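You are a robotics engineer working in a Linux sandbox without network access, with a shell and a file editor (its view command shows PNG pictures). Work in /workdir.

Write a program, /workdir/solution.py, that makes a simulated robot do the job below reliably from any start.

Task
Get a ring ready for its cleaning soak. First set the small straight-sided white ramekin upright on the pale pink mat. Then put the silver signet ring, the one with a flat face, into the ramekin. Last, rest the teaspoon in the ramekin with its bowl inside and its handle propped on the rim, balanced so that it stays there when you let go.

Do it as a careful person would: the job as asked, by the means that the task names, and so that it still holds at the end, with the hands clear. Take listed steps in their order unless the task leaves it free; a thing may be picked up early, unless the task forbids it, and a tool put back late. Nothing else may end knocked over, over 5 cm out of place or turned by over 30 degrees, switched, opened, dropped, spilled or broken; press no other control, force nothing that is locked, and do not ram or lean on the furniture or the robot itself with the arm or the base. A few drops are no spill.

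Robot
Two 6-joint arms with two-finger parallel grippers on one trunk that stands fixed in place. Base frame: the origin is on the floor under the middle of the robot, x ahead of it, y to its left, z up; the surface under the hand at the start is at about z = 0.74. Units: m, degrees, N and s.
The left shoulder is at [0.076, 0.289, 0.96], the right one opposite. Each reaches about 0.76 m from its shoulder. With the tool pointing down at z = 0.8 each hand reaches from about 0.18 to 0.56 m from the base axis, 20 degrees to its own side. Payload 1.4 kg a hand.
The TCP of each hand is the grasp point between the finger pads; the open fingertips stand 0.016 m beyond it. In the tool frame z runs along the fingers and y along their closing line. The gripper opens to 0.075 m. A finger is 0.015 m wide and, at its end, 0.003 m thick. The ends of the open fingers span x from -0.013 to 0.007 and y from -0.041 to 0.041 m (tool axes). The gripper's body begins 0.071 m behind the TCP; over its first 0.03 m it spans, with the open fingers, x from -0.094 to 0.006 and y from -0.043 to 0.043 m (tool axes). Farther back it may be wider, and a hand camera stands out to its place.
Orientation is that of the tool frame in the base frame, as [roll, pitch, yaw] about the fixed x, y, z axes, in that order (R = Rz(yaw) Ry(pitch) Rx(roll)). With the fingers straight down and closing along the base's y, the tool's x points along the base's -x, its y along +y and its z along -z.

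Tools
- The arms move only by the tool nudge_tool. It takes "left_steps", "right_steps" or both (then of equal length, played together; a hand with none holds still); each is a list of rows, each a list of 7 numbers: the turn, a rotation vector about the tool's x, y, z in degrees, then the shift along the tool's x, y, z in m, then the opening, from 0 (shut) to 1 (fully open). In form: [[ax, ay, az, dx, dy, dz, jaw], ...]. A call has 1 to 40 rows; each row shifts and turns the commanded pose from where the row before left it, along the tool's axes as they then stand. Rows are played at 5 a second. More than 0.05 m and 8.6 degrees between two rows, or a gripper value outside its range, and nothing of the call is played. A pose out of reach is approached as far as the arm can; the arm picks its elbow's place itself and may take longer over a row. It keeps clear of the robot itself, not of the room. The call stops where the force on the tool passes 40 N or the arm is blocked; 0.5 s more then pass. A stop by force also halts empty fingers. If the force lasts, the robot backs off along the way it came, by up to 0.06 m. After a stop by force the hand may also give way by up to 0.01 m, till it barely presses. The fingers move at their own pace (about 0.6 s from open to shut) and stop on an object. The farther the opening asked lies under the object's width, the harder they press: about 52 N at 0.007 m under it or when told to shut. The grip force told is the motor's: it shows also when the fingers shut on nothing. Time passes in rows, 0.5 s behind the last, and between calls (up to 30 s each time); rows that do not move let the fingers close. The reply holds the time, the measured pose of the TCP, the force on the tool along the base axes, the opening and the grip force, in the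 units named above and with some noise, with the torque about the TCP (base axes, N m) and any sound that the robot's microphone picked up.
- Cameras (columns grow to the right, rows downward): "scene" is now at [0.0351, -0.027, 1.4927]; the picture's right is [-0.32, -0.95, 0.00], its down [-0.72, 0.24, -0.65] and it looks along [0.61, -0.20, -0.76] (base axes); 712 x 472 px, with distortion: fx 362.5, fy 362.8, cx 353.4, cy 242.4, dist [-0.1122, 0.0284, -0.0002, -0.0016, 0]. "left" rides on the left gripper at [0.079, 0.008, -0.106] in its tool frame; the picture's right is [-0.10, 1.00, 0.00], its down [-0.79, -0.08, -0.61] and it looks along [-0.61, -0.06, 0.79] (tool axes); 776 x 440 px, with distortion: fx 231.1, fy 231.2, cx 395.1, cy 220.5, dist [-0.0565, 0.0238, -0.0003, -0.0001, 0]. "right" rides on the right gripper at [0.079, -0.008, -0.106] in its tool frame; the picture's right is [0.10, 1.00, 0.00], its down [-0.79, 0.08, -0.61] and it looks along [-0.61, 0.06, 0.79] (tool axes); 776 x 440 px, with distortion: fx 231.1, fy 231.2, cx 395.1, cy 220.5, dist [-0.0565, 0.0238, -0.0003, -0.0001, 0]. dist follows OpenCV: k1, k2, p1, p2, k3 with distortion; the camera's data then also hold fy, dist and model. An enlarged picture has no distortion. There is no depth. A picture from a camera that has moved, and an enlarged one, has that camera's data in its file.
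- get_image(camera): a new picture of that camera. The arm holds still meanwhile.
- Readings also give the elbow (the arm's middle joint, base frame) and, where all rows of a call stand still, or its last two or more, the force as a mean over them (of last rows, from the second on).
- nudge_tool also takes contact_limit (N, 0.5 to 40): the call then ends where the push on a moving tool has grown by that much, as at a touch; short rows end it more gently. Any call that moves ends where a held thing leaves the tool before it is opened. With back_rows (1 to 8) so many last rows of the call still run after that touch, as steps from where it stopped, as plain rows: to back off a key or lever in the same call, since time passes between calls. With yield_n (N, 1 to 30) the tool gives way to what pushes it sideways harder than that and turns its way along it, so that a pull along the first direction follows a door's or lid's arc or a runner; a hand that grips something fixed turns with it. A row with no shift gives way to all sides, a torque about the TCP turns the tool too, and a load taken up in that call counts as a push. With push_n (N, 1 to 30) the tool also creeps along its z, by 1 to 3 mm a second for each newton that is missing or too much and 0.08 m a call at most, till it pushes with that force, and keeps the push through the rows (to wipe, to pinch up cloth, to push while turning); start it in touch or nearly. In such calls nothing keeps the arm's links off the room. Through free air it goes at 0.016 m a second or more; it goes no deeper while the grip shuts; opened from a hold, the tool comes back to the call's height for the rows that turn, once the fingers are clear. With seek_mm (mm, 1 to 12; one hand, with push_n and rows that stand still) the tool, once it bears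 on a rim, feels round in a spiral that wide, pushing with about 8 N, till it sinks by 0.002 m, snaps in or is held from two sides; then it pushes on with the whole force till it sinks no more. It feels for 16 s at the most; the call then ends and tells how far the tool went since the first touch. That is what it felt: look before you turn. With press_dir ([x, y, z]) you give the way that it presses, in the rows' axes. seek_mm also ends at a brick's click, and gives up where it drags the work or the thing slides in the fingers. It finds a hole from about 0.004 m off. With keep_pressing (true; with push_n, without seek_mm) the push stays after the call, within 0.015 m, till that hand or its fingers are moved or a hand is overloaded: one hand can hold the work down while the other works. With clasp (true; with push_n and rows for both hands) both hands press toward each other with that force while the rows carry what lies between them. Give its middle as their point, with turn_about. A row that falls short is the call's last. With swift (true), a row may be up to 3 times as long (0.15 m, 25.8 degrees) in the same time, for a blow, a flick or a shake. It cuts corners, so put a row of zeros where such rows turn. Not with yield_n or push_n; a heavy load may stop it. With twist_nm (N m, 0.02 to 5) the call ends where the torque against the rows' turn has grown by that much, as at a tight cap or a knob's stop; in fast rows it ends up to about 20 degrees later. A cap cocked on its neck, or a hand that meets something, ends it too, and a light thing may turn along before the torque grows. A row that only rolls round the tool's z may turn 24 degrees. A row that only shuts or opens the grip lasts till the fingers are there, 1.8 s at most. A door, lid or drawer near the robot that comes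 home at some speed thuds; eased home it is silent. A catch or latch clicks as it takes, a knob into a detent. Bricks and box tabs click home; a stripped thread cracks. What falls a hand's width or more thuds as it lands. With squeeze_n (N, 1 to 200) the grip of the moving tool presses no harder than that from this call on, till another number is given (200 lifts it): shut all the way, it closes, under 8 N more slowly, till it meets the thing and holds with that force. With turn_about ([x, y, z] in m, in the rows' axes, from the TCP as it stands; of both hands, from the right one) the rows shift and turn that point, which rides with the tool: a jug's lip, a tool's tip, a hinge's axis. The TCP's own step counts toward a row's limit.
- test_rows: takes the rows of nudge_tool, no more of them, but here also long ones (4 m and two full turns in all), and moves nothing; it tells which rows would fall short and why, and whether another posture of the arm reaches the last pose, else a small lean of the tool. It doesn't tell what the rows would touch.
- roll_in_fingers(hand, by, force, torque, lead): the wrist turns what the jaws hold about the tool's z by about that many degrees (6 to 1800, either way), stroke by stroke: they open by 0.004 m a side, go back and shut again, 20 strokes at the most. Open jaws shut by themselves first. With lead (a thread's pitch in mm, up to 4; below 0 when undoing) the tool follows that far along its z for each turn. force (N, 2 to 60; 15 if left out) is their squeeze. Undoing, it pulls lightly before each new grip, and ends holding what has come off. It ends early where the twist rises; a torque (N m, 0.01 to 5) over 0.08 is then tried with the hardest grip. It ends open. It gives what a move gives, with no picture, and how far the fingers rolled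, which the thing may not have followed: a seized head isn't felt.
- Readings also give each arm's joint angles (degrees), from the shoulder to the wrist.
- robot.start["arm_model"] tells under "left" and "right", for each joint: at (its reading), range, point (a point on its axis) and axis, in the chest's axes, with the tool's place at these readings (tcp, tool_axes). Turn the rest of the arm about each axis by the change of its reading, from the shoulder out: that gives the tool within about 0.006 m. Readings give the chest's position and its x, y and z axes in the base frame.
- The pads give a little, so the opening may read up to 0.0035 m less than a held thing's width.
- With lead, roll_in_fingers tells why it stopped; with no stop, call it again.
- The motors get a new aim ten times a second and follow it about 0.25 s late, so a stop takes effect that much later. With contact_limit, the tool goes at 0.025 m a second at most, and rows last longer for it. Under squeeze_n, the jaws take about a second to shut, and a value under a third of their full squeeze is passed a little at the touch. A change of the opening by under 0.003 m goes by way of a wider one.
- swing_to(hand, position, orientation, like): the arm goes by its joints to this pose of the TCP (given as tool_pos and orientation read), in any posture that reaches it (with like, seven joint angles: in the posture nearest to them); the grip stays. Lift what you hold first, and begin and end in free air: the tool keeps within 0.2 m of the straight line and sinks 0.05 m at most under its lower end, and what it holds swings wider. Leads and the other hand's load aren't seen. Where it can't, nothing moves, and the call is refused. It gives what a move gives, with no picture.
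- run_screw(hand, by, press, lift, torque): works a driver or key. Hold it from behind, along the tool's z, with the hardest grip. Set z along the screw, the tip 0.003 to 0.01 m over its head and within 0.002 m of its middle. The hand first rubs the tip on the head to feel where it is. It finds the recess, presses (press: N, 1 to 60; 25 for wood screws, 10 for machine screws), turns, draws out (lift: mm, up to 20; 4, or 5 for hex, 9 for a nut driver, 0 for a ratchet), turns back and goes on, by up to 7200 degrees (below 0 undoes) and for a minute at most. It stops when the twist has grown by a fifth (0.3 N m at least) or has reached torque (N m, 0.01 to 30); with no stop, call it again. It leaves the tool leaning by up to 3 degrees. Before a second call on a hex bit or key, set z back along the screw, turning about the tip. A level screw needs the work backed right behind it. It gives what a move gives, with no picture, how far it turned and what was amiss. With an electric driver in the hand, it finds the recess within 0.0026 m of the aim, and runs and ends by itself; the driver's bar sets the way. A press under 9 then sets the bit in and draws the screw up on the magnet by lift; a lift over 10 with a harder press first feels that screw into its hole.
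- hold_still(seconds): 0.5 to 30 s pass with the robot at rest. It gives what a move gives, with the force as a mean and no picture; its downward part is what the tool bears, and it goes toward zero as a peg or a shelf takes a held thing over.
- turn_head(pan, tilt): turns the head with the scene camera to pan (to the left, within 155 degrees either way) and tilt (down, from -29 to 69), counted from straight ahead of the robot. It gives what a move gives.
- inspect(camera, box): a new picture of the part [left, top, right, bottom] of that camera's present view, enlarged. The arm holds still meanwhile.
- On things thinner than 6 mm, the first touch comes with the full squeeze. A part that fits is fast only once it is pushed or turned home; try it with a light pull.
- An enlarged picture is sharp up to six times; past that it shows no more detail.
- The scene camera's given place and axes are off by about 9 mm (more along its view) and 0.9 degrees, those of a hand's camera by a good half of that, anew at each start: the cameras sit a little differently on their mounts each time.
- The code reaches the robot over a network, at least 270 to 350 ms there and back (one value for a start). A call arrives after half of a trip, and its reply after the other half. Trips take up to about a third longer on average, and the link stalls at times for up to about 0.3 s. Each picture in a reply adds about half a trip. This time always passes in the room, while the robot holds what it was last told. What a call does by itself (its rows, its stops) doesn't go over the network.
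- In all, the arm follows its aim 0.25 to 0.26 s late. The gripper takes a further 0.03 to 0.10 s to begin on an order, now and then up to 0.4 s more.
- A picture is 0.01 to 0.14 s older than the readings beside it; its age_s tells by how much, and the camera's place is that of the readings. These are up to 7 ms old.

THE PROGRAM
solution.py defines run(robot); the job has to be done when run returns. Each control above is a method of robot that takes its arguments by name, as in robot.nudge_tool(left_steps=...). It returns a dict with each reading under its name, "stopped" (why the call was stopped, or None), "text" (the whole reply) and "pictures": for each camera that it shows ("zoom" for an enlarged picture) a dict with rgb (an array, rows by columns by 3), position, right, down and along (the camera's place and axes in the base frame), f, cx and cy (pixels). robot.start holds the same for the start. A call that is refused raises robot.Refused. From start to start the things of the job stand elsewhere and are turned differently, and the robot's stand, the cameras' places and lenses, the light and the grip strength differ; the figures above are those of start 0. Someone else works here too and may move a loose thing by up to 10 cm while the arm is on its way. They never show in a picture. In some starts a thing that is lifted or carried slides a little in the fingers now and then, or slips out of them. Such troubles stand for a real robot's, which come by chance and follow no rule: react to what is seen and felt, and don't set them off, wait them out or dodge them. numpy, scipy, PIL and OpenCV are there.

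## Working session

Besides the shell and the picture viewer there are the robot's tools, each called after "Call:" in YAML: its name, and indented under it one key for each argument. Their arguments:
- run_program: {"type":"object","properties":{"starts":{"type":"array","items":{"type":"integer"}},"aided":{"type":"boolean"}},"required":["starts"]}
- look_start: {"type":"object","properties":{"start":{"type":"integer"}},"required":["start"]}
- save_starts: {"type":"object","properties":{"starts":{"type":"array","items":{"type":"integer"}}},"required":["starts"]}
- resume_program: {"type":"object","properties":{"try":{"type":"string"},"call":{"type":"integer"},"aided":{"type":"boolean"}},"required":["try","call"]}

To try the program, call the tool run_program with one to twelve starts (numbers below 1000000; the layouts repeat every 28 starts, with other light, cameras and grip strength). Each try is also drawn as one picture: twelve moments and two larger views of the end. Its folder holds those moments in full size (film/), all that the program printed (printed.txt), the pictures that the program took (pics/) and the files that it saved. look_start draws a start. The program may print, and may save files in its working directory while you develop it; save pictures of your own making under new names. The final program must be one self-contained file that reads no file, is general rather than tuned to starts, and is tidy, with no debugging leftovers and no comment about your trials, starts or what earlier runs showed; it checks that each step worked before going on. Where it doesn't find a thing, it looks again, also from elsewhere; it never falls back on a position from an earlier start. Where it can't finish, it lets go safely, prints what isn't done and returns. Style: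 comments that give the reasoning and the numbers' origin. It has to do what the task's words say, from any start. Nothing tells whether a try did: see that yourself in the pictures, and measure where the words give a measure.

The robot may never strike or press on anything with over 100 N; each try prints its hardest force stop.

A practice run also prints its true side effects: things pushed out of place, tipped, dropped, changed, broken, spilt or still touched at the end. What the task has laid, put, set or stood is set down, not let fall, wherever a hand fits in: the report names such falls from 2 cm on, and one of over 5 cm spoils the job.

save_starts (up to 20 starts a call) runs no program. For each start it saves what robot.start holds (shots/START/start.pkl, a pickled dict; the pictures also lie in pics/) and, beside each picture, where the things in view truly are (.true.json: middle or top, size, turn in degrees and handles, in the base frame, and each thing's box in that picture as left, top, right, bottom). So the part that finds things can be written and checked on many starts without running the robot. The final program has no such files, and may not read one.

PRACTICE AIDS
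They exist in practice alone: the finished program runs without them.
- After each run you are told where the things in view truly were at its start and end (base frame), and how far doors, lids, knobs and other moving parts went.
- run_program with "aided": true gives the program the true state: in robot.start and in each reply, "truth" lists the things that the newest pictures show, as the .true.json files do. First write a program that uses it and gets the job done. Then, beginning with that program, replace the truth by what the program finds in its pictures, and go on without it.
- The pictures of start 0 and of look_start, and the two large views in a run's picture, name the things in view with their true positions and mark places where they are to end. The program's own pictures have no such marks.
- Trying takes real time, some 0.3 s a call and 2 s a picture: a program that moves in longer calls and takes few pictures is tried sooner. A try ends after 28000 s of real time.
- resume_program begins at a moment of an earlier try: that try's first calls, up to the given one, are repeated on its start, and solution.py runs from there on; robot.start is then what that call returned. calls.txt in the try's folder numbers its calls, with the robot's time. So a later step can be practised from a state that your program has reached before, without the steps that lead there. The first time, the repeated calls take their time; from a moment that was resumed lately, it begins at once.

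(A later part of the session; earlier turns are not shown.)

View /workdir/v/b.jpg

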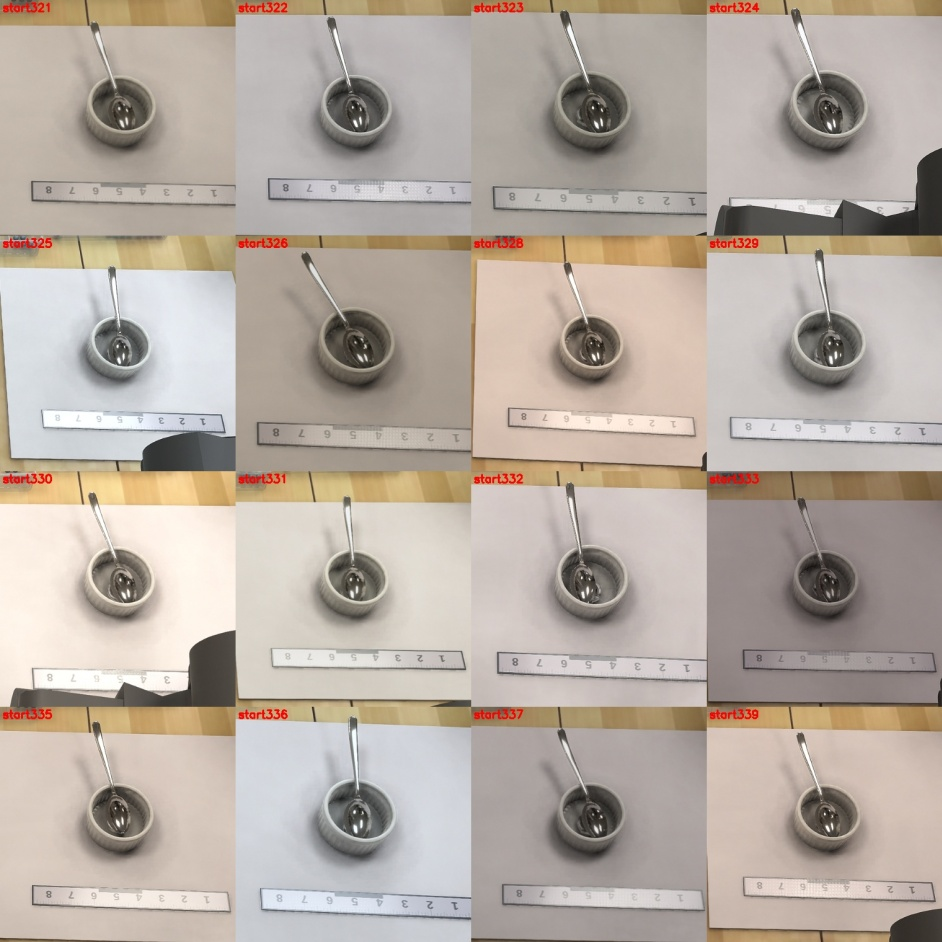

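View /workdir/v/a.jpg

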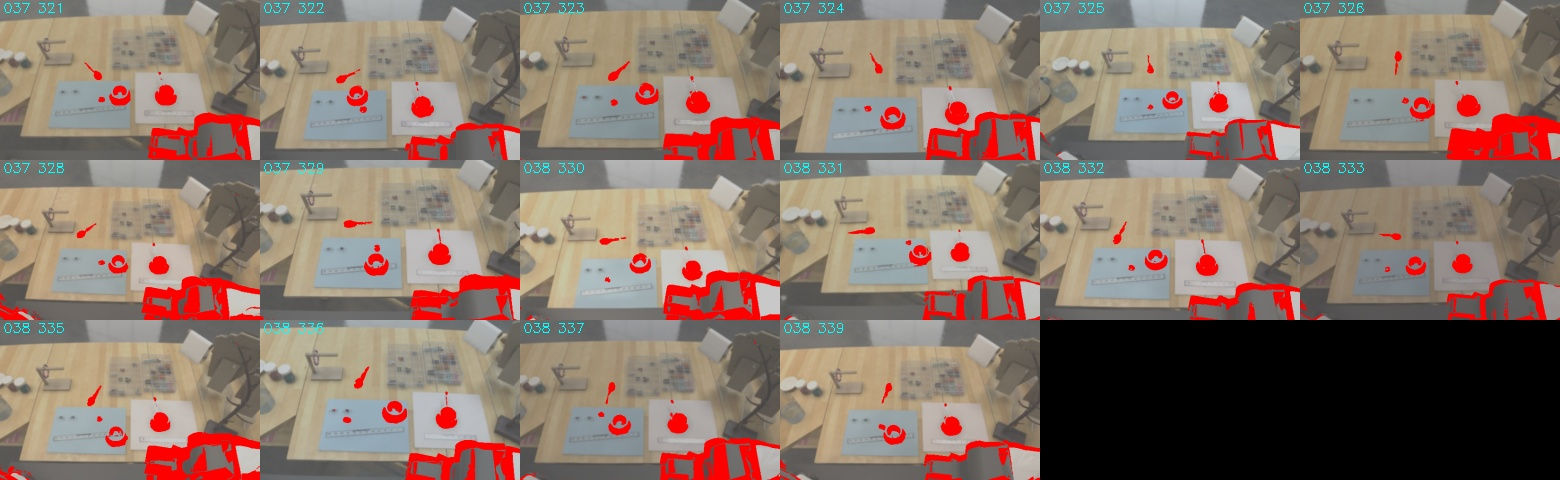

